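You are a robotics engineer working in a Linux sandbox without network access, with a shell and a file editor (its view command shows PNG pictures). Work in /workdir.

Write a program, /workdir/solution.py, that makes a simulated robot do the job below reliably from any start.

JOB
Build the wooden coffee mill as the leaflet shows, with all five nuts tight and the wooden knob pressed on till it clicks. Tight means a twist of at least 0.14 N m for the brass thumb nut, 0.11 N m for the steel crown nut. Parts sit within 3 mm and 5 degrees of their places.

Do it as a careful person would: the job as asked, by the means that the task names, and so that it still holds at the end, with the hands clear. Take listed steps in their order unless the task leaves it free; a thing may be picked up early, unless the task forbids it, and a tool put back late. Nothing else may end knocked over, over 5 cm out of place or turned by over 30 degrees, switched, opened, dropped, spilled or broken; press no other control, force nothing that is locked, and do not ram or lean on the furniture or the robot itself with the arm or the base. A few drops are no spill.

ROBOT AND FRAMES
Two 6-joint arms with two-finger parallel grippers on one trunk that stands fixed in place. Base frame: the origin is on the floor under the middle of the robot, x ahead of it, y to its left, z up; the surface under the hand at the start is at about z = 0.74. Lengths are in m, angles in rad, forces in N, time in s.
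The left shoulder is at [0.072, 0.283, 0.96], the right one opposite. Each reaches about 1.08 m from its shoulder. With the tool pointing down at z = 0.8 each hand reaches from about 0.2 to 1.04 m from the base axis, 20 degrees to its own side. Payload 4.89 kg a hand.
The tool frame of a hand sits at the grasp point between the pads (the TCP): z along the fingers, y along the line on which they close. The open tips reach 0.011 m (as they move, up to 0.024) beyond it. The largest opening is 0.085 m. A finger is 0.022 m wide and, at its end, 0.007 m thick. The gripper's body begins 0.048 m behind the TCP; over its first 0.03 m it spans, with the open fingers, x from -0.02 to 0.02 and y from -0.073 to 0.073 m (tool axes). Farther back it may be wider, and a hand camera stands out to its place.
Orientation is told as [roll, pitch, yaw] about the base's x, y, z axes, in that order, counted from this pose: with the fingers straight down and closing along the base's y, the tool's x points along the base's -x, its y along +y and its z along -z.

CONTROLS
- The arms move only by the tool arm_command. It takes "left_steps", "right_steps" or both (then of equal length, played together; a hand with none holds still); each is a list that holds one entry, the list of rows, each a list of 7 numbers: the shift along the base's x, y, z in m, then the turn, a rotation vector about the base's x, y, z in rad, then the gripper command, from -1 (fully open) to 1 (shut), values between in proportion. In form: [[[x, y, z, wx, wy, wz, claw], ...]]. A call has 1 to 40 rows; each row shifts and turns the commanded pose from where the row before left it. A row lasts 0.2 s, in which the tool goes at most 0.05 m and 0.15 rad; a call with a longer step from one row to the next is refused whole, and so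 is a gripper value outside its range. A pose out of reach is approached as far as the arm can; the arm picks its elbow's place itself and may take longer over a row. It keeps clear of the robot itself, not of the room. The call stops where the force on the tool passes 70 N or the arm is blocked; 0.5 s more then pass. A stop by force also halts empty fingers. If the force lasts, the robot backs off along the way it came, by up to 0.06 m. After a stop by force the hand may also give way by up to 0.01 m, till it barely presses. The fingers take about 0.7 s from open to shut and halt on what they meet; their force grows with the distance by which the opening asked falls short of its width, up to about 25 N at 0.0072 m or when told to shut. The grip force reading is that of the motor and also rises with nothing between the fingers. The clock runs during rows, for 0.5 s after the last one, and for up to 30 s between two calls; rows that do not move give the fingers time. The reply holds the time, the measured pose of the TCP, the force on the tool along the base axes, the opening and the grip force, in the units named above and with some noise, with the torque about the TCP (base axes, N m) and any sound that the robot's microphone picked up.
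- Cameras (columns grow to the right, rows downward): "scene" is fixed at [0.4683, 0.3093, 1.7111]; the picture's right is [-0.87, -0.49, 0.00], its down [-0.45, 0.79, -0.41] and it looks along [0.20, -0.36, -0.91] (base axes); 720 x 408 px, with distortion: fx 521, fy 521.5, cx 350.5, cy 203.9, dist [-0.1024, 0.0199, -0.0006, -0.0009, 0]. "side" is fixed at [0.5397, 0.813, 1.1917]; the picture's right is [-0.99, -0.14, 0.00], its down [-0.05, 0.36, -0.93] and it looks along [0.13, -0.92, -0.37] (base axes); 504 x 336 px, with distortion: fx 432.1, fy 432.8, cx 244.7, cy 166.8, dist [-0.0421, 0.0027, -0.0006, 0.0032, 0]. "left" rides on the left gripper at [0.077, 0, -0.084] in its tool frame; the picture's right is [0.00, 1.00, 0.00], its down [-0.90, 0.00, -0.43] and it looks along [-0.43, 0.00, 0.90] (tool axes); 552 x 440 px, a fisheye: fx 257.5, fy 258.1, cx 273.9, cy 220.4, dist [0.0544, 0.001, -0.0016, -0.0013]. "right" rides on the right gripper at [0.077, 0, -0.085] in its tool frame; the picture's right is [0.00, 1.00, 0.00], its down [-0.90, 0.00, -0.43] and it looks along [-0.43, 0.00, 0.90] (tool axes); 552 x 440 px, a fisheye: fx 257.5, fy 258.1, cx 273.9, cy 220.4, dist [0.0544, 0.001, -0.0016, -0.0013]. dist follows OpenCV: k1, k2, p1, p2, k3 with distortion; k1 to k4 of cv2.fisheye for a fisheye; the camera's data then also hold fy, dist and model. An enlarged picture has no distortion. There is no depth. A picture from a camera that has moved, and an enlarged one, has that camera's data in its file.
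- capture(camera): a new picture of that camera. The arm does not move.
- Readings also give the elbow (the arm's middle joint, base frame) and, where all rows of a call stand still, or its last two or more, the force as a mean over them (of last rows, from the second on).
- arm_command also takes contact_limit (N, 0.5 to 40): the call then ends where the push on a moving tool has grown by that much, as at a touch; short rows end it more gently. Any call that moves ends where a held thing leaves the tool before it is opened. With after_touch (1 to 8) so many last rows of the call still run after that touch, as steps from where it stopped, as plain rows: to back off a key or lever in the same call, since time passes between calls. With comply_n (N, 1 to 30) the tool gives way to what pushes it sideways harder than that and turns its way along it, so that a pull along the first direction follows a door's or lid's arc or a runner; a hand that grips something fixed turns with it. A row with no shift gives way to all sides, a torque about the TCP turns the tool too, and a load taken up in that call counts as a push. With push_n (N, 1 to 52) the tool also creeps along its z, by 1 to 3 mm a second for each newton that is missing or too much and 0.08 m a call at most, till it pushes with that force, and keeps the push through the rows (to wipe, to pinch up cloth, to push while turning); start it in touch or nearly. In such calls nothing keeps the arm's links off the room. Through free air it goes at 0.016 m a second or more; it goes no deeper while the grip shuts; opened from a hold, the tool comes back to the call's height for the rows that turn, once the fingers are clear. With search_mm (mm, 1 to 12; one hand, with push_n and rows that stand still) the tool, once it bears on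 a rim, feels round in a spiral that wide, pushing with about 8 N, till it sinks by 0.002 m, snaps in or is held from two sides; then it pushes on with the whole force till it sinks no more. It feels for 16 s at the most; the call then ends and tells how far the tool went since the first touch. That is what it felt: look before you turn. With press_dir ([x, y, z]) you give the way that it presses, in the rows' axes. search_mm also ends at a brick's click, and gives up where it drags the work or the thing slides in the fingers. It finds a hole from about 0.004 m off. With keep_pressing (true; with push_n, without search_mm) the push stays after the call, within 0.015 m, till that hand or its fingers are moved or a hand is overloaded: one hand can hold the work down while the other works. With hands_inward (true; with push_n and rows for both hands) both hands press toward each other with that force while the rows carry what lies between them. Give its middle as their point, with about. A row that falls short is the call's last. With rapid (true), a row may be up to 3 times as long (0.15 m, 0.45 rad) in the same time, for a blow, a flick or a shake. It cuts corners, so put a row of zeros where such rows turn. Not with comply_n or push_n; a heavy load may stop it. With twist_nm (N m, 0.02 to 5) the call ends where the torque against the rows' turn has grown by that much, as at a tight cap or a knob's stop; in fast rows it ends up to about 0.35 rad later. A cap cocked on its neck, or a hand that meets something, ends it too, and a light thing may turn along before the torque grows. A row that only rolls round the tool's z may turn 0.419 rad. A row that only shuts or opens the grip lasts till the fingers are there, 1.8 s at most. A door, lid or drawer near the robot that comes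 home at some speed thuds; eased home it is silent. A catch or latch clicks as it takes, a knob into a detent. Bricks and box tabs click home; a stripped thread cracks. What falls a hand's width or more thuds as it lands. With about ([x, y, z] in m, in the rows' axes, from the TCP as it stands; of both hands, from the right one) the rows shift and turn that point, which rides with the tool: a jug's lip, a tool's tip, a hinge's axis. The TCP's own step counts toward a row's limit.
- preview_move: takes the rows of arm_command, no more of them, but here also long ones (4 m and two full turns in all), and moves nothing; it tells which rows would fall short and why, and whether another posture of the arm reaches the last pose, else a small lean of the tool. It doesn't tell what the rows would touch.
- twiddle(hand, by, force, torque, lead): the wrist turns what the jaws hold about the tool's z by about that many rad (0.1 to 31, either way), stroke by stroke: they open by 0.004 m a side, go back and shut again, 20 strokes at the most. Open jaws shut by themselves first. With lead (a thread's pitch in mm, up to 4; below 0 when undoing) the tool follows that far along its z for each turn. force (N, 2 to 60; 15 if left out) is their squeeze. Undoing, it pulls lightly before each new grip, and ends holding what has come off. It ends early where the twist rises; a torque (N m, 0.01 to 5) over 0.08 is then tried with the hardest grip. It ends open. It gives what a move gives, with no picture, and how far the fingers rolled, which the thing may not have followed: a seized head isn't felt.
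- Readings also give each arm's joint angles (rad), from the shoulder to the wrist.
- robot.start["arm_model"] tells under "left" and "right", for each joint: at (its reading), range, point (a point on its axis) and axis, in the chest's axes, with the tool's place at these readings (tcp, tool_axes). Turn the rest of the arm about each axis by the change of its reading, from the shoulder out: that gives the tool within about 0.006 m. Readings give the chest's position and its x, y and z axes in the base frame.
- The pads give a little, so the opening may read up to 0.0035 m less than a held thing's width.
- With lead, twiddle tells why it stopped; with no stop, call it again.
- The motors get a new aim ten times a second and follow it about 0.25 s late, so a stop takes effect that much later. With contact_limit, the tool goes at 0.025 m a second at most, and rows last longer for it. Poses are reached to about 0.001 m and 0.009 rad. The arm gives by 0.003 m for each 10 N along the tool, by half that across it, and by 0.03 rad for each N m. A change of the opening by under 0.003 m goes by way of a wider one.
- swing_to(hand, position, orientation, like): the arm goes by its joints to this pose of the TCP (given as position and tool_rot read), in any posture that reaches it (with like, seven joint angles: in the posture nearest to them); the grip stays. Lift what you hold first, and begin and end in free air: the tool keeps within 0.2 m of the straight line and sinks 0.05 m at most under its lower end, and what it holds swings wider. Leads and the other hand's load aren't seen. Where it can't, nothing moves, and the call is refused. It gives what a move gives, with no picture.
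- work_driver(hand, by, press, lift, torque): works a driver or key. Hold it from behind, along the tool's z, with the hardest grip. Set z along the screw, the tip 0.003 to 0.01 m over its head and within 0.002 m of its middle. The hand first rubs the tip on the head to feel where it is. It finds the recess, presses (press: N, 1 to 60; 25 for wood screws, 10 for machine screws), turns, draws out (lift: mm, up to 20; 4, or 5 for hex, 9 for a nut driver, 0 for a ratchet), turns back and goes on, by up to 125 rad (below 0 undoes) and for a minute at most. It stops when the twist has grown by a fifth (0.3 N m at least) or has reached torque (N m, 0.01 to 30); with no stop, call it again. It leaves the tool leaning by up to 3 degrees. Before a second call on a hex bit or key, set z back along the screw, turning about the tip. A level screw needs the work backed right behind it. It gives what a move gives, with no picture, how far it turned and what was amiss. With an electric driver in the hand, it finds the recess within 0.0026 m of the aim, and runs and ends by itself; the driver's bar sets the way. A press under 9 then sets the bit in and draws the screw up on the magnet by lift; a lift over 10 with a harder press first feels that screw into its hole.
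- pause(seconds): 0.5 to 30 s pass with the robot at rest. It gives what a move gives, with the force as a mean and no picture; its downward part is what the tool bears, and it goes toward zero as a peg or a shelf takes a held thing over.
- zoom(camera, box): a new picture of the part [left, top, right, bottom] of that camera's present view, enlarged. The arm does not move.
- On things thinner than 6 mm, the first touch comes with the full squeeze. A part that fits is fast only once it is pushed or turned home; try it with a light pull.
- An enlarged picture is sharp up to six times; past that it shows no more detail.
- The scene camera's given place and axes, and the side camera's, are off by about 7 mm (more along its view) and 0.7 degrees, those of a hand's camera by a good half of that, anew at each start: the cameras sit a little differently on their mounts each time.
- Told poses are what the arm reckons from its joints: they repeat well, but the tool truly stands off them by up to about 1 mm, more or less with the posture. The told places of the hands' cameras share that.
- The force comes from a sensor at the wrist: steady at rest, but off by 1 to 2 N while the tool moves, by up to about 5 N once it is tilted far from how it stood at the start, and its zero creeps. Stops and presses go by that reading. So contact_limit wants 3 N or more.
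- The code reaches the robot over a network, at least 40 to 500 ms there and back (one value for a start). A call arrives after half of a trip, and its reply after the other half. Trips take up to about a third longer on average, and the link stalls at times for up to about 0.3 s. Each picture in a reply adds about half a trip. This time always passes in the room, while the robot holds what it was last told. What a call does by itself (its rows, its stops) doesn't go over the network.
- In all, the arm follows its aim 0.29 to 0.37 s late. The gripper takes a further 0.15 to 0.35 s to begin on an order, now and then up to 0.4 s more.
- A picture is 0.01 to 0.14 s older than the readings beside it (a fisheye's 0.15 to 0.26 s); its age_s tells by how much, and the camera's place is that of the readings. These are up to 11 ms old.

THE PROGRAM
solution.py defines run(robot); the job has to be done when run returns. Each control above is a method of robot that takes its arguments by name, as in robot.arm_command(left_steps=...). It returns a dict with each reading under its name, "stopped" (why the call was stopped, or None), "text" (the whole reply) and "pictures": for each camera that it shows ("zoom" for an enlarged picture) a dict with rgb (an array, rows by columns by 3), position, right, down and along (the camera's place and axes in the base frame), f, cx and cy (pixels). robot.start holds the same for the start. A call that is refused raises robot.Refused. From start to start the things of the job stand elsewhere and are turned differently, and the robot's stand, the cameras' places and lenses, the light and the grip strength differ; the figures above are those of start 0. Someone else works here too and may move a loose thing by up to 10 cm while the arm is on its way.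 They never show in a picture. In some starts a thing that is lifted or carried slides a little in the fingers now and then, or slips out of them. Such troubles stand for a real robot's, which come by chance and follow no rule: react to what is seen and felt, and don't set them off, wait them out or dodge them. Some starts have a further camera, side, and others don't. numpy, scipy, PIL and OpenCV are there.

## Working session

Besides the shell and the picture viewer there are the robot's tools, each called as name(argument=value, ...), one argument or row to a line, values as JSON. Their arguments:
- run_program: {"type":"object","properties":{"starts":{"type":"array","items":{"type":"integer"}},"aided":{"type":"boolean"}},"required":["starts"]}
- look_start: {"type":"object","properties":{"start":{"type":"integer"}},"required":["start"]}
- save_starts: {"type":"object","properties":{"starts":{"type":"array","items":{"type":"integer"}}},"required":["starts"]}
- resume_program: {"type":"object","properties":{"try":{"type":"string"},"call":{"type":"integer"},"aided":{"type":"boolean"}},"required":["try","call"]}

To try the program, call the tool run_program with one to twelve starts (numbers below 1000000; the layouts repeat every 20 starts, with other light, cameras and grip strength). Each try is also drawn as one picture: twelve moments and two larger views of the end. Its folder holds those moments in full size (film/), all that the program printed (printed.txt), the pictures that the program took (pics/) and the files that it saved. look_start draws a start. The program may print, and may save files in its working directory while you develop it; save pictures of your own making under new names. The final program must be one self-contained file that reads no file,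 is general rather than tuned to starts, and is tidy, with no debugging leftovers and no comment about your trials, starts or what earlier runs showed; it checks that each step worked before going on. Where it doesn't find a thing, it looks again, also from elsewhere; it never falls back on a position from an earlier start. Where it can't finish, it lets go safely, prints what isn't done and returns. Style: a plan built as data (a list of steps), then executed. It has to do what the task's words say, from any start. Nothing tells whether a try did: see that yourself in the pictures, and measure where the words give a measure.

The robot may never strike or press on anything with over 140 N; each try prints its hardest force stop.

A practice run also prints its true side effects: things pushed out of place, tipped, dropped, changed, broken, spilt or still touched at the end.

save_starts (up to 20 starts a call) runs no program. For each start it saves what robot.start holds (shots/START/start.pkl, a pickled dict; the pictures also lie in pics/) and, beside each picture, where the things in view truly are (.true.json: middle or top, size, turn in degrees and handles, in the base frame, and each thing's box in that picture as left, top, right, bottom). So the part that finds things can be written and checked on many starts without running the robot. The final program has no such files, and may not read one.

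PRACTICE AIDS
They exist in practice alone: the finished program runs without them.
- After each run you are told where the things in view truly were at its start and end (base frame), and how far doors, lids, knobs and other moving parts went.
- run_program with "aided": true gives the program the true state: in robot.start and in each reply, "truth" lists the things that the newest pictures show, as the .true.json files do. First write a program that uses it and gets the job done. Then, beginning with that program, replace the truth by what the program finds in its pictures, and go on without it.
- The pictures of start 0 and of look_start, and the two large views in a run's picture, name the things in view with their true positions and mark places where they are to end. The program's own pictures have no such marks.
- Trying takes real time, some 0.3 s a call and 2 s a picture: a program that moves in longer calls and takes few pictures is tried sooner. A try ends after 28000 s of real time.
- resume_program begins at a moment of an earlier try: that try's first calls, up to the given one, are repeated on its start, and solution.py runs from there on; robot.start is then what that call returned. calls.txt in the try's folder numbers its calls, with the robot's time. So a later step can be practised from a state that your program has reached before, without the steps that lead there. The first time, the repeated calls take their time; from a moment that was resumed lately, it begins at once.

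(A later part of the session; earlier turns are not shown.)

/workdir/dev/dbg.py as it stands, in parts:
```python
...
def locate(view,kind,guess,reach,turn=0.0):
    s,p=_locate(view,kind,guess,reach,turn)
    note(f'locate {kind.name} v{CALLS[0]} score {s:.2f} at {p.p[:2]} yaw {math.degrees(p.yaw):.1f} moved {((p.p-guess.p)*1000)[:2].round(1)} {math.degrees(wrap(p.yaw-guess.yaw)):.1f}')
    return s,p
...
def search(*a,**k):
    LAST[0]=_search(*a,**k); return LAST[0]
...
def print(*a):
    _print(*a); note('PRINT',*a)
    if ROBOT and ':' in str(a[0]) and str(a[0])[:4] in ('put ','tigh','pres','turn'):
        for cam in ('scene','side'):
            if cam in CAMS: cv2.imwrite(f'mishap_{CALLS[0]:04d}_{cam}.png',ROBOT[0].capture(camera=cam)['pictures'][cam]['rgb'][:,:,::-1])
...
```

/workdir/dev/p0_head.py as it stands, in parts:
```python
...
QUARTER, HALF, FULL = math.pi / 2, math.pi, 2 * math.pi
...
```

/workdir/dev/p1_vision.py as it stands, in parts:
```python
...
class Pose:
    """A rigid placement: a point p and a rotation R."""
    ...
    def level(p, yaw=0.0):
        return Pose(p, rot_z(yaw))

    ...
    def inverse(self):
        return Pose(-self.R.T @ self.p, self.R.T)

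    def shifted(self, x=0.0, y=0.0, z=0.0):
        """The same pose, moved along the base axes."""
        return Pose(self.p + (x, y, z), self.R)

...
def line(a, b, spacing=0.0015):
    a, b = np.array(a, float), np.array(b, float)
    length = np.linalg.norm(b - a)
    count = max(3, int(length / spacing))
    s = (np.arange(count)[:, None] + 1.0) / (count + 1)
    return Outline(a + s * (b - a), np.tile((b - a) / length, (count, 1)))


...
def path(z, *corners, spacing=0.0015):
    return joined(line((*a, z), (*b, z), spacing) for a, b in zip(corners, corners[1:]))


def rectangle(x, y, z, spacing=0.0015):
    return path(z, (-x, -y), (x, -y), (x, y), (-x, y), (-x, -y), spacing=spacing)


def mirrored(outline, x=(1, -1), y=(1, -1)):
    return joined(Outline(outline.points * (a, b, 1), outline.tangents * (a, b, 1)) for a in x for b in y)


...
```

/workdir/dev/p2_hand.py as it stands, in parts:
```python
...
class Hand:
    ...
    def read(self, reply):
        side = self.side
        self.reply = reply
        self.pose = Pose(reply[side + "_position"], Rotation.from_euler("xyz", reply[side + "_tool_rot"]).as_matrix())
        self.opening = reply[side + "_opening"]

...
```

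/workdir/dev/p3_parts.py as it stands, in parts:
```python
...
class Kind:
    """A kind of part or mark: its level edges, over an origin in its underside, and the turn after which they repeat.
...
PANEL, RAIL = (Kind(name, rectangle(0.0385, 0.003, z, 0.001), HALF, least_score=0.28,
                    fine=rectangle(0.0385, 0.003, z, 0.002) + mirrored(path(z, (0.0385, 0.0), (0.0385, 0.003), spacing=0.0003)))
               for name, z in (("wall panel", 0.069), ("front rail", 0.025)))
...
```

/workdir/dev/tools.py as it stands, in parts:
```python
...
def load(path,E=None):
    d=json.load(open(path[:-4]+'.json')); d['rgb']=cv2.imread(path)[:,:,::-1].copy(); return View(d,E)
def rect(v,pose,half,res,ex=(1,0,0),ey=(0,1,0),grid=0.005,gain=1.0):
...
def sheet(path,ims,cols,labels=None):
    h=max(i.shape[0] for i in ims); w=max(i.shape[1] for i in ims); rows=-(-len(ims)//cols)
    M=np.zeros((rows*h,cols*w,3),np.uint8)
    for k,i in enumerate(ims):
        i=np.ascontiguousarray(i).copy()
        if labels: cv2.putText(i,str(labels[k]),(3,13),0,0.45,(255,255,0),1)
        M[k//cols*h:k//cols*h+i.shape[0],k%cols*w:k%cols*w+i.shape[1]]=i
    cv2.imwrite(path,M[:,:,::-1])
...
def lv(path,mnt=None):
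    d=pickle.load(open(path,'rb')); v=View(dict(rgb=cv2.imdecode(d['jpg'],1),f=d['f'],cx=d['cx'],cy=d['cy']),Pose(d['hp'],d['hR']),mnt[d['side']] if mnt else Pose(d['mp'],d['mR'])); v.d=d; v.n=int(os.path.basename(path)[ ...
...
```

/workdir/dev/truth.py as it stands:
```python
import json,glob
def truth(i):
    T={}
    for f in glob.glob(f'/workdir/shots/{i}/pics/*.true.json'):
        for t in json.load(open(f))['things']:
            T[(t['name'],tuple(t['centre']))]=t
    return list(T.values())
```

View /workdir/runs/025_start32/film.png

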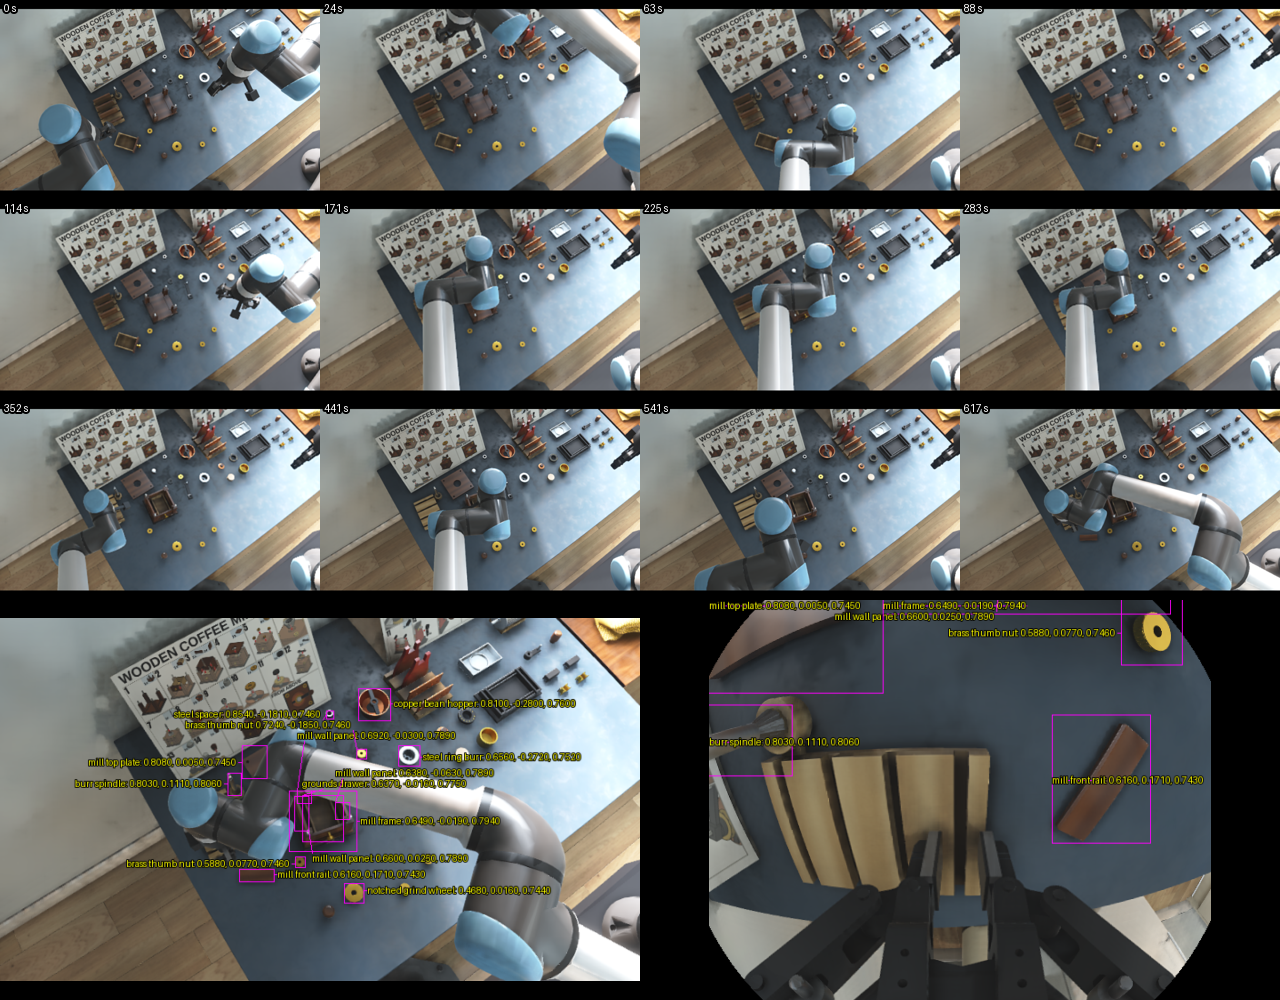

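```bash
cd /workdir; cat dev/lg.sh dev/sh.py dev/tools.py; dev/lg.sh 025 156 246 | cut -c1-230
```

```text
#!/bin/bash
# compact log viewer: lg.sh run [from] [to]
python3 - "$@" <<'P'
import sys,re,glob
f=glob.glob(f'/workdir/runs/{sys.argv[1]}*/log.txt')[0]; a=int(sys.argv[2]) if len(sys.argv)>2 else 0; b=int(sys.argv[3]) if len(sys.argv)>3 else 10**9
n=0; out=[]
for l in open(f):
    l=l.rstrip()
    m=re.match(r'#(\d+)',l)
    if m: n=int(m.group(1))
    if not a<=n<=b: continue
    l=re.sub(r' T=\[[^]]*\]','',l) if 'twiddle' not in l and len(sys.argv)<5 else l
    l=l.replace('arm_command ','').replace(', ',',').replace("'contact_limit': ",'cl').replace('stopped in row','row').replace(' hand): ',')')
    l=re.sub(r' +',' ',l)
    if l.startswith(' err') and out: out[-1]+=' e'+l[4:].replace('[ ','[')
    else: out.append(l)
print('\n'.join(out))
P
exec(open('/workdir/dev/tools.py').read())
run=sys.argv[1]; cols=int(sys.argv[2]); size=int(sys.argv[3]); ns=[int(a) for a in sys.argv[4:]]
vs=[lv(p) for p in sorted(glob.glob(f'/workdir/runs/{run}*/v*.pkl')) if not ns or int(os.path.basename(p)[1:-4]) in ns]
def g(v):
    im=v.rgb[::-1,::-1].astype(float); im=255*(im/max(120,np.percentile(im,99.5)))**0.8
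    return cv2.resize(np.clip(im,0,255).astype(np.uint8),(size,size),interpolation=cv2.INTER_AREA)
sheet('/workdir/my/m.png',[g(v) for v in vs],cols,[f"{v.n} {v.d['tag']}" for v in vs])
import pickle,sys,json,glob,os
exec(''.join(open(f).read() for f in sorted(glob.glob('/workdir/dev/p[0-9]_*.py'))))
exec(open('/workdir/dev/truth.py').read())
np.set_printoptions(precision=4,suppress=True,linewidth=160)
def mount(x): return Pose(x[:3],rot_vec(x[3:6]))
def load(path,E=None):
    d=json.load(open(path[:-4]+'.json')); d['rgb']=cv2.imread(path)[:,:,::-1].copy(); return View(d,E)
def rect(v,pose,half,res,ex=(1,0,0),ey=(0,1,0),grid=0.005,gain=1.0):
    hx,hy=(half,half) if np.isscalar(half) else half
    xs=np.arange(-hx,hx,res); ys=np.arange(hy,-hy,-res)
    X,Y=np.meshgrid(xs,ys); P=pose(X[...,None]*np.array(ex)+Y[...,None]*np.array(ey))
    im=np.clip(sample(v.rgb,v.project(P))*float(gain),0,255).astype(np.uint8).copy()
    if grid:
        for g in np.arange(-int(hx/grid),int(hx/grid)+1):
            for h in np.arange(-int(hy/grid),int(hy/grid)+1):
                cv2.circle(im,(int(round((g*grid+hx)/res)),int(round((hy-h*grid)/res))),1,(255,0,0) if g==0 or h==0 else (0,255,0),-1)
    return im
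def draw(v,O,im=None,col=(0,255,0),gain=1.0):
    im=np.clip(v.rgb*float(gain),0,255).astype(np.uint8) if im is None else im
    for u in v.project(O.points):
        if 0<=u[0]<im.shape[1]-1 and 0<=u[1]<im.shape[0]-1: im[int(round(u[1])),int(round(u[0]))]=col; im[int(round(u[1])),int(round(u[0]))+1 if u[0]<im.shape[1]-2 else 0]=col
    return im
def sheet(path,ims,cols,labels=None):
    h=max(i.shape[0] for i in ims); w=max(i.shape[1] for i in ims); rows=-(-len(ims)//cols)
    M=np.zeros((rows*h,cols*w,3),np.uint8)
    for k,i in enumerate(ims):
        i=np.ascontiguousarray(i).copy()
        if labels: cv2.putText(i,str(labels[k]),(3,13),0,0.45,(255,255,0),1)
        M[k//cols*h:k//cols*h+i.shape[0],k%cols*w:k%cols*w+i.shape[1]]=i
    cv2.imwrite(path,M[:,:,::-1])
def tri(obs):
    def res(x): return np.concatenate([(v.project(x)-np.array(uv))/v.scale(x) for v,uv in obs])
    s=least_squares(res,[0.7,0,0.78]); return s.x,np.abs(s.fun).max()
def onz(v,uv,z):
    d=v.camera.R@np.r_[(np.array(uv)-v.centre)/v.f,1]; return v.camera.p+d*(z-v.camera.p[2])/d[2]
def lv(path,mnt=None):
    d=pickle.load(open(path,'rb')); v=View(dict(rgb=cv2.imdecode(d['jpg'],1),f=d['f'],cx=d['cx'],cy=d['cy']),Pose(d['hp'],d['hR']),mnt[d['side']] if mnt else Pose(d['mp'],d['mR'])); v.d=d; v.n=int(os.path.basename(path)[1:-4]); return v
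def lvs(run,mnt=None): return [lv(p,mnt) for p in sorted(glob.glob(f'/workdir/runs/{run}*/v*.pkl'))]

def survey_views(i): return [lv(p) for p in sorted(glob.glob(f'/workdir/runs/0*_start{i}/v*.pkl')) if p.split('/')[3][:3] in('008','009','010')]
def mosaic(views,area=(0.28,1.12,-0.52,0.40),step=0.002,z=TABLE):
    xs=np.arange(area[1],area[0],-step); ys=np.arange(area[3],area[2],-step)
    P=np.dstack([*np.meshgrid(xs,ys,indexing='ij'),np.full((len(xs),len(ys)),z)])
    out=np.zeros((*P.shape[:2],3)); W=np.full(P.shape[:2],1e-9)
    for v in views:
        uv=v.project(P); r,c=v.rgb.shape[:2]
        w=np.clip(np.minimum(np.minimum(uv[...,0],c-1-uv[...,0]),np.minimum(uv[...,1],r-1-uv[...,1])),0,None)**6
        out+=sample(cv2.GaussianBlur(v.rgb,(0,0),1),uv)*w[...,None]; W+=w
    return np.clip(out/W[...,None],0,255).astype(np.uint8)
_sv=survey_views
def survey_views(i):
    vs=_sv(i)
    for side in ('left','right'):
        own=[v for v in vs if v.d['side']==side]; m=np.median([v.table_warmth for v in own])
        for v in own: v.table_warmth=min(v.table_warmth,m+0.02)
    return vs
#156 s9 t=334.5 (1.5s) left p=[0.663,0.0227,0.8591] r=[0.002,0.003,-0.148] F=[0.33,0.08,-0.22] w=0.0199 g=0.1 e [-0.5 -0.1 -0.2 0. 0. -0. ]
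#157 s9 t=337.8 (2.3s) left p=[0.8377,0.1748,0.9239] r=[0.0,0.002,-0.108] F=[0.3,0.2,0.1] w=0.0199 g=0.2 e [-0.9 -0.2 -0.1 0.2 2. 2.9]
 locate rack v158 score 0.82 at [0.7606 0.1843] yaw -96.2 moved [-0. 0.1] 0.1
#159 s9 t=342.1 (2.8s) left p=[0.769,0.1427,0.8222] r=[0.0,-0.003,-0.632] F=[0.2,-0.1,-0.1] w=0.0199 g=0.0 e [-0.9 -0.4 0.2 -1.8 -2.4 2.5]
 locate front rail v160 score 0.51 at [0.7077 0.1932] yaw -96.2 moved [0.8 3.1] 0.0
 choose front rail left lean 0.00 crowd 0.0 rolls 1.60 -1.24
#161 s9 t=347.6 (3.8s) left p=[0.7072,0.1924,0.8094] r=[-0.002,-0.002,1.462] F=[0.4,0.5,0.2] w=0.0199 g=0.1 e [-0.5 -0.8 0.3 1.8 -2.2 0.2] e [-0.5 -0.8 0.3 1.8 -2.2 0.2]
#162 s9 t=349.3 (1.1s) left p=[0.7078,0.193,0.8096] r=[-0.002,-0.002,1.462] F=[0.5,-0.1,-0.3] w=0.0199 g=0.1 e [-0.1 -0.6 0.5 1.8 -2.2 0.2]
#163 s9 t=351.5 (1.5s) left {cl4} p=[0.7079,0.1931,0.7842] r=[-0.002,-0.002,1.462] F=[0.3,0.0,0.0] w=0.0199 g=0.0 e [-0. -0.5 0.5 1.8 -2.2 0.2]
#164 s9 t=353.1 (2.0s) left p=[0.7078,0.1931,0.7842] r=[-0.002,-0.002,1.462] F=[0.45,0.01,0.03] w=0.0059 g=38.4 e [-0.1 -0.5 0.5 1.8 -2.2 0.2]
 track v165 0.74 [-0. -1.5 -0.1]
#166 s9 t=355.2 (2.3s) left p=[0.7078,0.1931,0.8092] r=[-0.002,-0.002,1.462] F=[0.1,0.0,-0.5] w=0.0059 g=38.3 e [-0.1 -0.5 0.5 1.8 -2.2 0.2]
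#167 s9 t=362.1 (9.4s) left p=[0.65,-0.0557,0.9037] r=[-0.002,-0.002,-1.715] F=[0.4,-0.1,-0.5] w=0.0059 g=37.9 e [-0.4 -1.6 0.4 -1.7 2.3 2.7]
 locate posts v168 score 0.52 at [ 0.6555 -0.0216] yaw -98.5 moved [-0.2 0.3] -0.1
 track v169 0.72 [ 0. -1.5 -0.1]
#170 s9 t=364.9 (3.8s) left p=[0.6104,-0.0145,0.8746] r=[0.002,-0.004,-1.716] F=[0.4,-0.1,0.2] w=0.0059 g=37.9 e [-0.6 0.4 0.4 -2.3 -1.7 3.6]
#171 s9 t=366.1 (1.5s) left p=[0.6104,-0.0148,0.8647] r=[0.002,-0.004,-1.716] F=[0.4,0.0,-0.4] w=0.0059 g=38.2 e [-0.6 0.1 0.5 -2.3 -1.7 3.6]
#172 s9 t=367.7 (2.2s) left p=[0.6105,-0.0147,0.8645] r=[0.0,-0.004,-1.716] F=[0.6,0.0,-0.3] w=0.0059 g=38.6 e [-0.7 0.2 0.3 -2. 0.3 5.3]
#173 s9 t=369.4 (2.4s) left p=[0.6109,-0.015,0.8647] r=[0.002,-0.004,-1.723] F=[0.1,0.4,0.0] w=0.0059 g=38.6 e [-0.6 -0.1 0.5 -2.3 -1.7 0.1]
#174 s9 t=370.8 (2.2s) left {cl4} p=[0.611,-0.0147,0.862] r=[0.002,-0.004,-1.723] F=[0.3,0.1,0.3] w=0.0059 g=38.3 STOP row 4 (left)touch e [0. 0. 0. 0. 0. 0.]
#175 s9 t=372.2 (3.4s) left {cl6} p=[0.6109,-0.0148,0.8616] r=[0.002,0.002,-1.721] F=[0.2,0.1,0.6] w=0.0059 g=38.3 STOP row 4 (left)touch e [0. 0. 0. 0. 0. 0.]
 LOWER front rail False off [ 0. 0.2 25.4]
#176 s9 t=373.6 (2.4s) left p=[0.6109,-0.0148,0.8714] r=[0.002,0.002,-1.721] F=[0.0,0.1,0.0] w=0.0059 g=38.6 e [0. 0. 0.2 0. 0. -0. ]
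#177 s9 t=375.9 (3.3s) left p=[0.6508,-0.0535,0.9035] r=[0.0,-0.007,-1.721] F=[0.0,0.5,-0.3] w=0.0059 g=38.0 e [0.7 0.3 0.1 -6.9 1. -1.4]
 locate posts v178 score 0.51 at [ 0.6555 -0.0214] yaw -98.5 moved [0.1 0.2] 0.1
 track v179 0.86 [-0.1 -2.9 -1.8]
 PRINT SLIDE front rail 179 [ 1. -0.2 -1.4 0. -1.7 0. ]
#180 s9 t=379.1 (3.7s) left p=[0.6115,-0.0148,0.8759] r=[0.002,0.021,-1.721] F=[0.5,0.0,-0.3] w=0.0059 g=38.0 e [0.3 0.1 0.3 -7.2 -0.9 -2.6]
#181 s9 t=380.3 (1.5s) left p=[0.6115,-0.0148,0.8656] r=[0.002,0.021,-1.721] F=[0.3,-0.1,0.4] w=0.0059 g=38.1 e [0.3 0.1 -0. -7.2 -0.9 -2.6]
#182 s9 t=381.9 (1.7s) left p=[0.6112,-0.0149,0.8657] r=[0.0,0.021,-1.716] F=[0.5,0.5,0.0] w=0.0059 g=38.2 e [0.2 -0.1 0.1 -6.9 1. 1.2]
#183 s9 t=383.6 (2.1s) left p=[0.6111,-0.0147,0.8658] r=[0.0,0.026,-1.719] F=[0.3,-0.1,-0.3] w=0.0059 g=38.8 e [0.1 -0.1 0.2 -1.9 0.3 -0.6]
#184 s9 t=385.3 (2.2s) left {cl4} p=[0.6112,-0.0149,0.8605] r=[0.0,0.026,-1.719] F=[0.6,-0.1,0.6] w=0.0059 g=38.3 STOP row 5 (left)touch e [0. 0. 0. 0. 0. 0.]
#185 s9 t=386.6 (2.7s) left {cl6} p=[0.6113,-0.015,0.8602] r=[0.0,0.026,-1.719] F=[0.0,0.0,1.2] w=0.0059 g=37.8 STOP row 4 (left)touch e [0. 0. 0. 0. 0. 0.]
#186 s9 t=404.0 (37.7s) left {'push_n': 6,'search_mm': 3,'press_dir': [0.0,0.0,-1.0]} p=[0.6144,-0.0127,0.8574] r=[-0.003,0.038,-1.661] F=[0.2,-0.62,5.78] w=0.0059 g=38.9 the left tool went since the first touch: [0.003,0.0025,-0.
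 LOWER front rail False off [ 3.1 2.6 19.8]
#187 s9 t=405.6 (2.5s) left p=[0.6151,-0.0156,0.8706] r=[0.0,0.028,-1.668] F=[0.3,0.0,-0.3] w=0.0059 g=37.8 e [0.7 -2.9 -2. -10.2 -2. -7.1]
#188 s9 t=407.9 (2.1s) left p=[0.6512,-0.0534,0.9061] r=[0.005,0.0,-1.725] F=[-0.1,0.1,-0.5] w=0.0059 g=38.6 e [1. 0.2 0.4 -0.8 -4.9 -6.6]
 locate posts v189 score 0.50 at [ 0.6507 -0.0205] yaw -101.9 moved [-4.8 0.9] -3.4
 track v190 0.77 [ 0.1 -2.1 0.9]
#191 s9 t=410.7 (2.3s) left p=[0.6077,-0.0109,0.8759] r=[0.002,0.024,-1.782] F=[0.2,-0.5,0.3] w=0.0059 g=38.4 e [0.9 0.5 0.3 -4.3 -1.1 -4.4]
#192 s9 t=411.9 (1.3s) left p=[0.6078,-0.0112,0.866] r=[0.003,0.024,-1.782] F=[-0.1,0.2,0.4] w=0.0059 g=38.1 e [1. 0.2 0.4 -4.5 -2.1 -4.4]
#193 s9 t=413.6 (1.6s) left p=[0.6075,-0.0112,0.8658] r=[0.002,0.024,-1.782] F=[0.3,-0.2,0.2] w=0.0059 g=38.2 e [1.2 0.2 0.2 -4.3 -1.1 -6.6]
#194 s9 t=415.2 (1.7s) left p=[0.6063,-0.0109,0.8658] r=[0.005,0.026,-1.777] F=[0.5,0.1,-0.6] w=0.0059 g=38.2 e [-0.8 0.4 0.2 -2.9 -4.5 -3.8]
#195 s9 t=416.8 (1.8s) left p=[0.6071,-0.0115,0.8659] r=[0.003,0.026,-1.777] F=[0.3,-0.3,-0.5] w=0.0059 g=37.7 e [-0.2 0. 0.3 -2.5 -2.5 -3.5]
#196 s9 t=418.4 (1.5s) left p=[0.6066,-0.011,0.866] r=[0.005,0.025,-1.777] F=[0.2,0.4,-0.2] w=0.0059 g=38.6 e [-0.5 0.4 0.4 -3.9 -4.3 -3.2]
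#197 s9 t=420.4 (1.9s) left {cl4} p=[0.6066,-0.011,0.8579] r=[0.005,0.025,-1.777] F=[0.4,0.1,0.5] w=0.0059 g=38.0 STOP row 7 (left)touch e [0. 0. 0. 0. 0. 0.]
#198 s9 t=421.8 (1.5s) left {cl6} p=[0.6066,-0.0111,0.8575] r=[0.005,0.03,-1.775] F=[0.6,-0.2,0.6] w=0.0059 g=38.1 STOP row 4 (left)touch e [0. 0. 0. 0. 0. 0.]
#199 s9 t=439.2 (27.0s) left {'push_n': 6,'search_mm': 3,'press_dir': [0.0,0.0,-1.0]} p=[0.6088,-0.0101,0.8554] r=[0.008,0.035,-1.707] F=[0.06,-0.94,5.77] w=0.0059 g=38.4 the left tool went since the first touch: [0.0021,0.0012,-0
 LOWER front rail False off [ 2.3 1.5 17.8]
#200 s9 t=440.9 (2.6s) left p=[0.6076,-0.0103,0.8694] r=[0.005,0.028,-1.723] F=[0.7,0.4,-0.6] w=0.0059 g=38.2 e [-1.2 -0.2 -3.2 -6.5 4. -15.9]
 PRINT put the front rail in: the front rail does not go into its seat
#203 s9 t=448.7 (8.6s) left p=[0.707,0.1925,0.83] r=[-0.001,0.021,1.46] F=[0.1,0.0,0.5] w=0.0059 g=38.7 e [-0.5 -0.8 -0.6 6.8 -1.8 -1.8]
#204 s9 t=449.9 (1.3s) left p=[0.707,0.1925,0.8154] r=[-0.001,0.021,1.46] F=[0.3,0.4,0.2] w=0.0059 g=38.8 e [-0.5 -0.8 -0.2 6.8 -1.8 -1.8]
#205 s9 t=451.6 (1.6s) left p=[0.707,0.1925,0.8155] r=[-0.001,0.021,1.46] F=[0.4,0.3,-0.1] w=0.0059 g=38.2 e [-0.8 -1. -0.1 6.8 -1.8 -2.7]
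#206 s9 t=453.2 (1.8s) left p=[0.707,0.1926,0.8156] r=[-0.001,0.021,1.462] F=[0.1,0.3,-0.1] w=0.0059 g=38.1 e [-1. -1.2 -0. 6.8 -1.7 -1.7]
#207 s9 t=456.3 (3.9s) left {cl4} p=[0.7078,0.1926,0.7878] r=[-0.001,0.021,1.462] F=[0.0,-0.2,0.8] w=0.0059 g=38.9 STOP row 12 (left)touch e [0. 0. 0. 0. 0. 0.]
#208 s9 t=457.7 (1.5s) left p=[0.7073,0.1927,0.7875] r=[-0.001,0.021,1.462] F=[0.11,0.27,0.28] w=0.014 g=0.1 e [-0.5 0.1 -0.3 0. 0. 0. ]
#209 s9 t=459.5 (1.5s) left p=[0.7068,0.193,0.8181] r=[-0.001,0.021,1.462] F=[0.1,0.1,-0.3] w=0.014 g=0.0 e [-1. 0.4 0.3 0. -0. -0. ]
#210 s9 t=461.4 (1.4s) left p=[0.7075,0.1935,0.8479] r=[-0.001,0.021,1.462] F=[0.6,0.3,-0.2] w=0.014 g=0.1 e [-0.3 0.3 0.1 0. -0. -0. ] e [-0.3 0.3 0.1 0. -0. -0. ]
#211 s9 t=466.4 (3.2s) left p=[0.4495,0.4604,1.0796] r=[-0.003,0.0,0.003] F=[0.8,0.2,-0.3] w=0.014 g=0.0 e [-0.5 0.4 -0.4 -3. -0. 3. ]
#212 s9 t=469.5 (2.8s) left p=[0.4279,0.1904,1.0913] r=[-0.002,0.002,0.005] F=[0.6,0.1,0.0] w=0.014 g=0.0 e [-0.7 0.9 0.3 -2. 2. 5. ]
#214 s9 t=472.1 (1.8s) left p=[0.6583,0.1904,1.0906] r=[-0.002,0.002,0.005] F=[0.5,0.1,0.2] w=0.014 g=0.1 e [-0.3 0.9 -0.4 -2. 2. 5. ]
#216 s9 t=474.6 (1.6s) left p=[0.7748,0.1905,1.1125] r=[-0.002,-0.248,0.003] F=[-0.3,-1.1,-1.1] w=0.014 g=0.1 e [-0.9 1. -0.4 -1.9 2. 2.5]
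#218 s9 t=478.7 (2.8s) left p=[0.4497,0.4614,1.0799] r=[-0.004,-0.002,0.0] F=[0.1,0.3,0.9] w=0.014 g=0.1 e [-0.3 1.4 -0.1 -4. -2. -0. ]
#219 s9 t=481.9 (2.2s) right p=[0.4265,-0.1081,1.0877] r=[0.002,0.0,0.0] F=[-0.3,0.1,0.1] w=0.0851 g=0.0 e [-1.2 0.4 -0. 2. -0. -0. ]
#221 s9 t=484.7 (2.0s) right p=[0.6581,-0.1085,1.088] r=[0.002,0.002,0.0] F=[-0.5,0.3,0.5] w=0.0851 g=0.1 e [0.4 -0. 0.3 2. 2. -0. ]
#223 s9 t=487.2 (1.6s) right p=[0.7759,-0.1083,1.1096] r=[0.007,-0.248,-0.002] F=[0.2,0.5,0.0] w=0.0851 g=0.1 e [0.3 0.2 0.1 6.8 2. -0.3]
#225 s9 t=490.1 (1.9s) right p=[0.7762,-0.4089,1.1098] r=[0.007,-0.25,-0.001] F=[0.1,0.5,-0.7] w=0.0851 g=0.0 e [0.6 -0.4 0.3 6.8 -0. 0.7]
#227 s9 t=492.5 (1.7s) right p=[0.6578,-0.4083,1.0879] r=[0.005,0.0,0.0] F=[-0.4,0.2,0.6] w=0.0851 g=0.1 e [0.1 0.2 0.2 5. -0. 0. ]
#229 s9 t=495.2 (1.7s) right p=[0.4278,-0.4084,1.0879] r=[0.005,0.0,0.0] F=[0.7,1.0,-0.1] w=0.0851 g=0.0 e [0.1 0.1 0.2 5. -0. -0. ]
 cand rack 0.74(0.760,0.182,-97) 0.56(0.769,-0.416,4) 0.52(0.664,-0.013,167)
 cand top plate 0.96(0.808,0.006,0) 0.44(0.782,-0.408,0) 0.44(0.652,-0.020,77)
 cand frame 0.19(0.238,0.046,90) 0.17(0.871,0.351,0) 0.15(0.236,-0.451,0)
 cand hopper 0.86(0.811,-0.279,163) 0.35(0.838,-0.388,92) 0.32(0.914,-0.130,92)
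 cand ring burr 0.85(0.658,-0.272,0) 0.57(0.662,-0.462,0) 0.47(0.589,-0.459,0)
 cand crank 0.73(0.621,-0.165,-21) 0.51(0.674,-0.185,161) 0.50(0.958,0.205,-180)
 cand grind wheel 0.78(0.469,0.015,0) 0.60(0.659,-0.383,0) 0.53(0.588,0.079,0)
 cand thumb nut 0.92(0.414,-0.081,0) 0.89(0.588,0.077,0) 0.85(0.725,-0.184,0) 0.84(0.437,-0.162,0) 0.53(0.855,-0.181,0) 0.38(0.465,0.094,0)
 cand spacer 0.90(0.855,-0.181,0) 0.71(0.821,-0.096,0) 0.55(0.734,-0.130,0)
 cand lock ring 0.78(0.734,-0.132,0) 0.71(0.819,-0.095,0) 0.52(0.668,-0.465,0)
 cand crown nut 0.79(0.819,-0.095,0) 0.53(0.662,-0.384,0) 0.48(0.648,-0.458,0)
 cand knob 0.43(0.465,0.086,0) 0.35(0.659,-0.386,0) 0.26(0.594,-0.382,0)
 choose front rail left lean 0.00 crowd 0.0 rolls 1.60 -0.68
#231 s9 t=512.9 (9.9s) right p=[0.4507,-0.4601,1.0801] r=[0.005,0.0,0.0] F=[-0.2,0.3,0.9] w=0.0851 g=0.2 e [0.7 -0.1 0.1 5. -0. 0. ]
#232 s9 t=514.3 (1.0s) left p=[0.4496,0.4614,1.0799] r=[-0.004,-0.002,0.0] F=[0.2,-0.19,0.16] w=0.0199 g=0.1 e [-0.4 0. -0.1 -4. -2. -0. ]
#233 s9 t=519.0 (3.2s) left p=[0.8375,0.1733,0.9241] r=[-0.005,-0.005,-0.115] F=[0.0,-0.2,0.6] w=0.0199 g=0.1 e [-0.5 0.6 0.1 -5.5 -4.4 3.4]
 locate rack v234 score 0.81 at [0.7606 0.1842] yaw -96.3 moved [0.6 1.7] 0.5
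#235 s9 t=523.3 (3.1s) left p=[0.7685,0.1435,0.8217] r=[-0.004,-0.005,-0.641] F=[-0.2,0.2,0.1] w=0.0199 g=0.1 e [-1. 0.8 -0.3 -6.2 -1.6 1. ]
 locate front rail v236 score 0.51 at [0.7075 0.1924] yaw -96.3 moved [0.6 2.2] 0.0
 choose front rail left lean 0.00 crowd 0.0 rolls 1.60 -0.68
#237 s9 t=529.1 (3.8s) left p=[0.7068,0.1925,0.8093] r=[-0.005,-0.005,1.462] F=[0.0,0.0,0.0] w=0.0199 g=0.0 e [-0.7 0.1 0.2 4.4 -5.5 1.4] e [-0.7 0.1 0.2 4.4 -5.5 1.4]
#238 s9 t=530.7 (1.1s) left p=[0.707,0.1926,0.8091] r=[-0.005,-0.005,1.461] F=[0.3,-0.2,0.1] w=0.0199 g=0.0 e [-0.8 0.3 -0. 4.4 -5.5 1.1]
#239 s9 t=532.9 (1.4s) left {cl4} p=[0.7071,0.1924,0.7839] r=[-0.003,-0.005,1.461] F=[0.2,0.4,0.1] w=0.0199 g=0.1 e [-0.7 0.1 0.2 4.6 -3.5 1.1]
#240 s9 t=534.5 (1.5s) left p=[0.7071,0.1924,0.7839] r=[-0.005,-0.005,1.461] F=[0.24,0.22,0.2] w=0.0059 g=38.4 e [-0.7 0.1 0.2 4.4 -5.5 1.1]
 track v241 0.75 [-0. -1.9 -0.1]
#242 s9 t=536.6 (2.2s) left p=[0.7068,0.1927,0.8087] r=[-0.003,-0.005,1.461] F=[0.5,0.1,-0.4] w=0.0059 g=38.7 e [-1. 0.4 -0. 4.6 -3.5 1.1]
#243 s9 t=540.6 (4.3s) left p=[0.5504,0.1329,1.0004] r=[-0.005,-0.009,0.45] F=[0.1,0.0,0.0] w=0.0 g=31.9 STOP row 17 (left)the held thing left the tool; the commanded pose is now the measured one heard: thud e [0. 0. 0. 0. 0. 0.]
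 PRINT put the front rail in: the left hand was stopped: row 17 (left)the held thing left the tool; the commanded pose is now the measured one
#246 s9 t=542.9 (1.7s) left p=[0.551,0.1334,1.0307] r=[-0.005,-0.01,0.456] F=[0.5,-0.2,-0.3] w=0.0 g=31.9 e [0.9 0.5 0.3 0.4 -0.9 6. ] e [0.9 0.5 0.3 0.4 -0.9 6. ]
```

```bash
cd /workdir; python3 dev/sh.py 025 4 400 160 165 168 169 179 190 236 241 120 124 271 137
```

```text
(no output)
```

View /workdir/my/m.png

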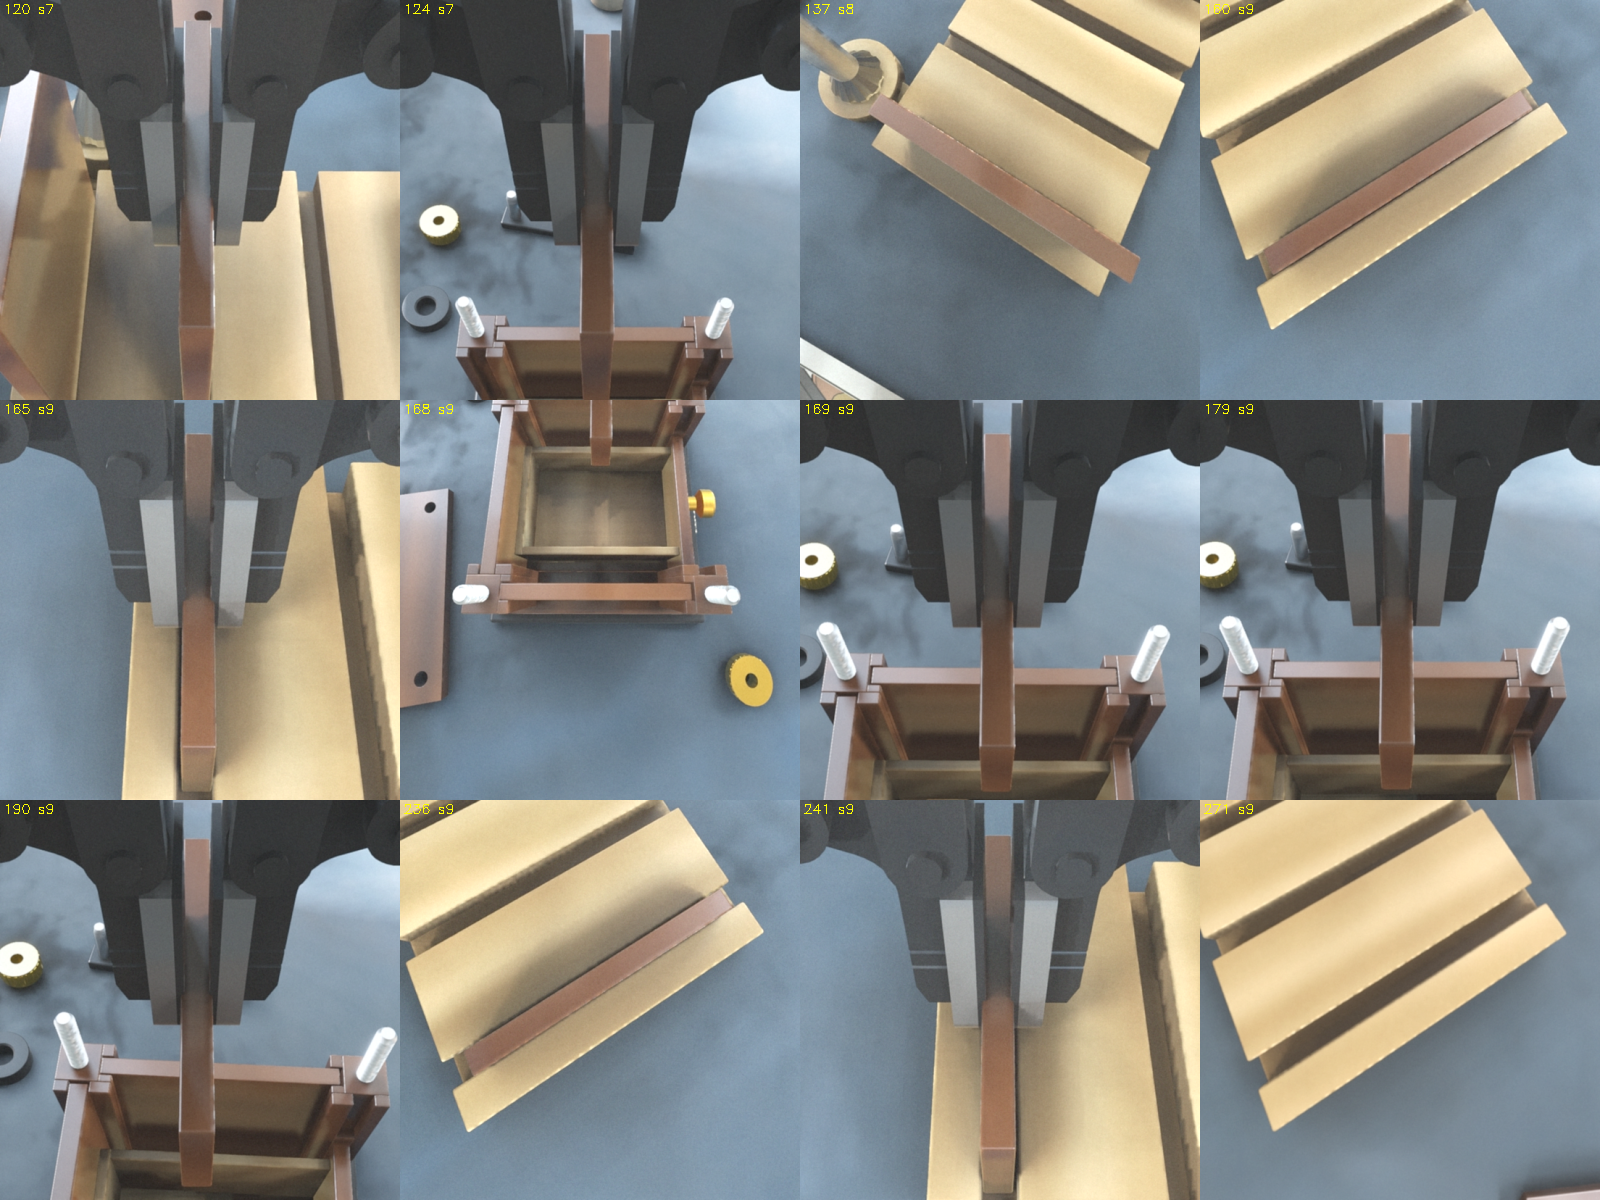

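```bash
cd /workdir; cat dev/truth.py; ls runs; grep -l 'locate front rail\|locate wall' runs/*/log.txt; python3 - <<'P'
import pickle,glob
d=pickle.load(open(glob.glob('/workdir/shots/*/start.pkl')[0],'rb'))
import json
print(json.dumps(d['arm_model']['left']))
print(json.dumps(d['arm_model']['right']))
P
cat dev/mock.py; ls my | tr '\n' ' '; ls dev
```

```text
import json,glob
def truth(i):
    T={}
    for f in glob.glob(f'/workdir/shots/{i}/pics/*.true.json'):
        for t in json.load(open(f))['things']:
            T[(t['name'],tuple(t['centre']))]=t
    return list(T.values())
002_start0
003_start0
004_start0
005_start0
006_start0
007_start0
008_start0
008_start10
008_start8
009_start1
009_start11
009_start12
009_start13
009_start14
009_start2
009_start3
009_start4
009_start5
009_start6
009_start7
009_start9
010_start15
010_start16
010_start17
010_start18
010_start19
011_start0
012_start0
013_start0
014_start0
015_start0
016_start0
017_start0
018_start0
019_start0
020_start0
021_start29
022_start35
023_start22
024_start23
025_start32
runs/023_start22/log.txt
runs/024_start23/log.txt
runs/025_start32/log.txt
{"at": [0.31451, 0.17226, 0.0, 1.60047, 1.77151, 1.5708, 0.31678], "range": [[-2.96706, 2.96706], [-1.65806, 1.95477], [0.0, 0.0], [0.03491, 2.86234], [-1.15192, 4.76475], [-2.96706, 2.96706], [-3.05433, 3.05433]], "point": [[0.06, 0.42, 0.0], [0.0173, 0.2888, 0.0], [0.0173, 0.2888, 0.0], [0.1271, 0.3908, 0.4187], [0.4923, 0.272, 0.3401], [0.4531, 0.1513, 0.3401], [0.5481, 0.1204, 0.24]], "axis": [[0.0, 0.0, -1.0], [0.3093, 0.951, 0.0], [0.0, 0.0, 0.0], [0.3093, 0.951, 0.0], [-0.3093, -0.951, 0.0], [0.951, -0.3093, -0.0012], [0.0012, -0.0004, 1.0]], "slides": [false, false, false, false, false, false, false], "tcp": [0.5479, 0.1204, 0.0979], "tool_axes": [[-1.0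, -0.0024, 0.0012], [-0.0024, 1.0, 0.0004], [-0.0012, 0.0004, -1.0]]}
{"at": [-0.16581, -0.02374, 0.0, 1.76959, 1.7483, 1.57359, -0.16685], "range": [[-2.96706, 2.96706], [-1.65806, 1.95477], [0.0, 0.0], [0.03491, 2.86234], [-1.15192, 4.76475], [-2.96706, 2.96706], [-3.05433, 3.05433]], "point": [[0.06, -0.42, 0.0], [0.0828, -0.2839, 0.0], [0.0828, -0.2839, 0.0], [0.0512, -0.4114, 0.4249], [0.4319, -0.4751, 0.3566], [0.4529, -0.3499, 0.3566], [0.5517, -0.3667, 0.2568]], "axis": [[0.0, 0.0, 1.0], [0.165, 0.9863, 0.0], [0.0, 0.0, 0.0], [0.165, 0.9863, 0.0], [-0.165, -0.9863, 0.0], [-0.9863, 0.165, -0.0023], [0.0019, -0.0031, -1.0]], "slides": [false, false, false, false, false, false, false], "tcp": [0.552, -0.3671, 0.1147], "tool_axes": [[-1.0, -0.0011, -0.0019], [-0.0011, 1.0, -0.0031], [0.0019, -0.0031, -1.0]]}
exec(open('/workdir/dev/tools.py').read())
KN={k.name:k for k in (FRAME,*LOOSE_KINDS)}
class Mock:
    class Refused(Exception): pass
    def __init__(s,i):
        s.start=pickle.load(open(f'/workdir/shots/{i}/start.pkl','rb')); s.r=dict(s.start); s.t=0; s.width=0; s.spun=0; s.calls=0; s.pics=0; s.warn=set()
    def zoom(s,camera,box):
        s.pics+=1
        if min(box[2]-box[0],box[3]-box[1])<24: s.warn.add('box')
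        return dict(pictures=dict(zoom=dict(rgb=np.zeros((16,16,3)),f=600,cx=8,cy=8)))
    def twiddle(s,hand,**k): s.spun=0; s.t+=15; return dict(s.r,stopped='the twist at the wrist rose to the torque asked for')
    def arm_command(s,**k):
        side='left' if 'left_steps' in k else 'right'; h=[h for h in B.hands if h.side==side][0]; rows=k[side+'_steps'][0]; s.calls+=1
        assert 1<=len(rows)<=40,len(rows)
        p=h.aim; stop=None; roll=h.roll(p)
        for r in rows:
            r=np.array(r); rolling=np.linalg.norm(np.cross(r[3:6],p.R[:,2]))<1e-3 and not r[:3].any()
            assert np.linalg.norm(r[:3])<=0.05 and np.linalg.norm(r[3:6])<=(0.419 if rolling else 0.15),r
            p=p.nudged(r[:6]); s.t+=0.2
            if h.stretch(p)>0.8135: s.warn.add(f'{TITLE} stretch {h.stretch(p):.3f}')
            roll+=wrap(h.roll(p)-roll)
            if abs(roll)>3.02: s.warn.add(f'{TITLE} roll')
        if 'contact_limit' in k and R.width and h.load: stop='touch'
        if k.get('twist_nm')==0.06:
            s.spun+=5.8
            if s.spun>38: stop='torque'
        w=max((1-rows[-1][6])*0.0425,s.width if rows[-1][6]>0.99 else 0); s.t+=0.8
        s.r=dict(s.r,stopped=stop,text='heard: snap',**{side+'_position':p.p,side+'_tool_rot':Rotation.from_matrix(p.R).as_euler('xyz'),side+'_opening':w}); return s.r
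def locate(view,kind,guess,reach,turn=0): return 0.9,guess
def track(v,o): return Pose(),0.9
def identify(self,views,in_hand):
    L,self.clutter=pickle.load(open(f'/workdir/my/stock{I}.pkl','rb'))
    th=[Thing(KN[n],Pose.level(p,y)) for n,p,y in L]; self.mill=th[0]; self.loose=th[1:]
    self.loose+=[Thing(k,Pose(p),th[1]) for k,ps in IN_THE_RACK.items() for p in ps]
Bench.identify=identify
_ch=Builder.choose
def ch(self,f,t):
    c=_ch(self,f,t); hand,hold,pose,seat=c; R.width=f.grip.width
    rel=self.bench.reliefs((t,t.base)); g=pose*hold
    CH[TITLE]=(hand.side[0],round(math.acos(min(1,hold.R[2,2])),2),round(crowding(rel,g(hand_shell(f.grip.opening))),1),round(effort(hand,g,0.05),1),round(effort(hand,seat*hold,f.entry+0.015),1),f.kind.name)
    if os.environ.get('WHY') and (CH[TITLE][1]>0 or CH[TITLE][2]>2) and TITLE not in SEEN:
        SEEN.add(TITLE); sh=hand_shell(f.grip.opening); best=[]
        for h0 in f.grip.hand_poses(0.0):
            for p in f.kind.alike(t.pose):
                best.append((effort(hand,p*h0,0.05)+crowding(rel,(p*h0)(sh)),effort(hand,p*h0,0.05),p*h0))
        c0,e0,g0=min(best,key=lambda b:b[0]); P=g0(sh); why=[]
        for nm,ws in zip('kc',rel):
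            for r,m in zip(ws,MARGINS):
                o=sample(r,map_cells(P))-P[:,2]; k=o.argmax()
                if o[k]+m>0: why.append((nm,m,round(float(o[k]),3),sh[k].round(3).tolist(),P[k].round(2).tolist()))
        print('  WHY',TITLE,CH[TITLE][:3],round(c0,1),round(e0,1),t.pose.p.round(2),why[:2])
    return c
SEEN=set()
Builder.choose=ch
_hv=Builder.hover
def hv(self,hand,point,height,*a):
    _hv(self,hand,point,height,*a); c=(hand.pose*hand.mount).p
    if flat(c-point)>0.015 or c[2]-point[2]>height+0.06: R.warn.add(f'{TITLE[4:]} look off {flat(c-point):.2f} h {c[2]-point[2]:.2f}')
Builder.hover=hv
for I in map(int,sys.argv[1:]):
    SEEN.clear(); R=Mock(I); B=Builder(R); CH={}
    for TITLE,action,*a in PLAN:
        try: action(B,*a)
        except Mishap as e:
            if 'label' not in str(e): print(I,TITLE,e); break
    print(I,f't={R.t:.0f} calls={R.calls} pics={R.pics}',''.join(c[0] for c in CH.values()),[c for c in CH.values() if c[1]>0 or c[2]>1.2 or max(c[3:5])>1.2],sorted(R.warn),flush=True)
A.pkl A.png B.pkl B.png a.py b.py c.py conf.py d.py leaf_all.png leaf_full.png m.png m2.png m3.png m4.png o1.txt o2.txt scenes0.png scenes1.png scenes2.png scenes3.png stock.py stock0.pkl stock1.pkl stock10.pkl stock11.pkl stock12.pkl stock13.pkl stock14.pkl stock15.pkl stock16.pkl stock17.pkl stock18.pkl stock19.pkl stock2.pkl stock3.pkl stock4.pkl stock5.pkl stock6.pkl stock7.pkl stock8.pkl stock9.pkl t.py F0.pkl
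build.sh
cal0.pkl
cal_an.py
cand0.pkl
cand10.pkl
cfg.py
dbg.py
geo1.py
geo2.py
geo3.py
geo4.py
lg.sh
lib0.py
mock.py
mont.py
p0_head.py
p1_vision.py
p2_hand.py
p3_parts.py
p4_search.py
p5_bench.py
p6_steps.py
p7_plan.py
pairs.py
sh.py
t.py
t_survey.py
tools.py
truth.py
x1.py
x10.py
x2.py
x3.py
x4.py
x5.py
x6.py
x7.py
x8.py
x9.py
x_common.py
```

```bash
cd /workdir; cat > dev/t.py <<'P'
exec(open('/workdir/dev/tools.py').read())
import re
def cases():
    for run,lay in (('023',2),('024',3),('025',12)):
        d=glob.glob(f'/workdir/runs/{run}*')[0]
        for l in open(d+'/log.txt'):
            m=re.search(r'locate (wall panel|front rail) v(\d+) score (\S+) at \[ *(\S+) +(\S+) *\] yaw (\S+) moved \[ *(\S+) +(\S+) *\]',l)
            if m:
                K=PANEL if 'wall' in m[1] else RAIL
                p=np.array([float(m[4]),float(m[5].rstrip(']'))])-np.array([float(m[7]),float(m[8].rstrip(']'))])/1000
                yield run,int(m[2]),K,lv(f'{d}/v{int(m[2]):04d}.pkl'),Pose.level((*p,0.746),math.radians(float(m[6])))
C=list(cases())
def board(name,z,ends,calm):
    o=rectangle(0.0385,0.003,z,0.002)+mirrored(path(z,(0.0385,0.0),(0.0385,0.003),spacing=ends))
    return Kind(name,o,HALF,calm=mirrored(line((0.030,0.001,z),(0.0375,0.001,z),0.0008)).points if calm else None)
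for run,n,K,v,g in C:
    out=[]
    for K2 in (K,board('a',K.height,0.0003,0),board('a',K.height,0.0002,0),board('a',K.height,0.0002,1)):
        step=0.001
        s,p=locate(v,K2,g,0.005); e=(g.inverse()*p).p*1000; out.append(f'{s:.2f} ({e[0]:.1f},{e[1]:.1f})')
    print(run,n,K.name,*out,sep='  ')
P
python3 dev/t.py
```

```text
023  98  wall panel  0.55 (0.8,0.5)  0.57 (0.2,0.5)  0.56 (0.1,0.5)  0.34 (0.1,0.5)
023  119  wall panel  0.53 (0.2,0.5)  0.58 (0.2,0.5)  0.58 (0.2,0.5)  0.34 (0.2,0.5)
023  141  wall panel  0.54 (0.3,0.6)  0.60 (0.3,0.6)  0.62 (0.3,0.6)  0.40 (0.3,0.6)
023  160  front rail  0.46 (1.4,0.5)  0.48 (1.4,0.1)  0.51 (1.4,0.1)  0.28 (1.4,0.1)
024  96  wall panel  0.57 (0.1,0.3)  0.59 (0.1,0.3)  0.60 (0.1,0.3)  0.38 (0.9,0.3)
024  117  wall panel  0.60 (1.2,1.1)  0.63 (1.2,1.1)  0.64 (1.2,1.1)  0.42 (1.2,1.1)
024  138  wall panel  0.50 (0.8,0.6)  0.56 (0.8,0.6)  0.57 (0.8,0.6)  0.31 (0.8,0.6)
024  158  front rail  0.55 (0.7,-0.4)  0.49 (0.7,-0.4)  0.47 (0.7,-0.5)  0.27 (0.7,-0.5)
025  91  wall panel  0.53 (-0.2,0.5)  0.56 (-0.2,0.5)  0.55 (-0.2,0.5)  0.34 (-0.2,0.5)
025  115  wall panel  0.61 (-0.2,0.5)  0.63 (-0.2,0.5)  0.63 (-0.2,0.5)  0.38 (-0.2,0.5)
025  137  wall panel  0.44 (-0.3,0.7)  0.45 (-0.3,0.7)  0.44 (-0.3,0.7)  0.24 (-0.3,0.7)
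025  160  front rail  0.51 (-4.5,0.4)  0.44 (0.1,0.5)  0.41 (0.1,0.5)  0.17 (0.1,0.5)
025  236  front rail  0.51 (-2.2,0.3)  0.48 (0.4,0.3)  0.47 (0.4,0.3)  0.19 (0.4,0.3)
025  271  front rail  0.51 (-1.4,-0.1)  0.43 (-1.4,-0.1)  0.41 (-1.4,-0.1)  -0.03 (-1.4,-0.1)
```

```bash
cd /workdir; cat >> dev/t.py <<'P'
ims=[];lab=[]
for run,n,K,v,g in C:
    K2=board('a',K.height,0.0003,0); s,p=locate(v,K2,g,0.005)
    im=rect(v,p.shifted(z=K.height),(0.046,0.007),0.00012,grid=0,gain=1.2)
    for x in (-0.0385,0.0385):
        c=int(round((x+0.046)/0.00012)); im[:25,c]=(0,255,0); im[-25:,c]=(0,255,0)
    ims.append(im); lab.append(f'{run} {n}')
sheet('/workdir/my/m.png',ims,2,lab)
P
python3 dev/t.py >/dev/null
```

```text
(no output)
```

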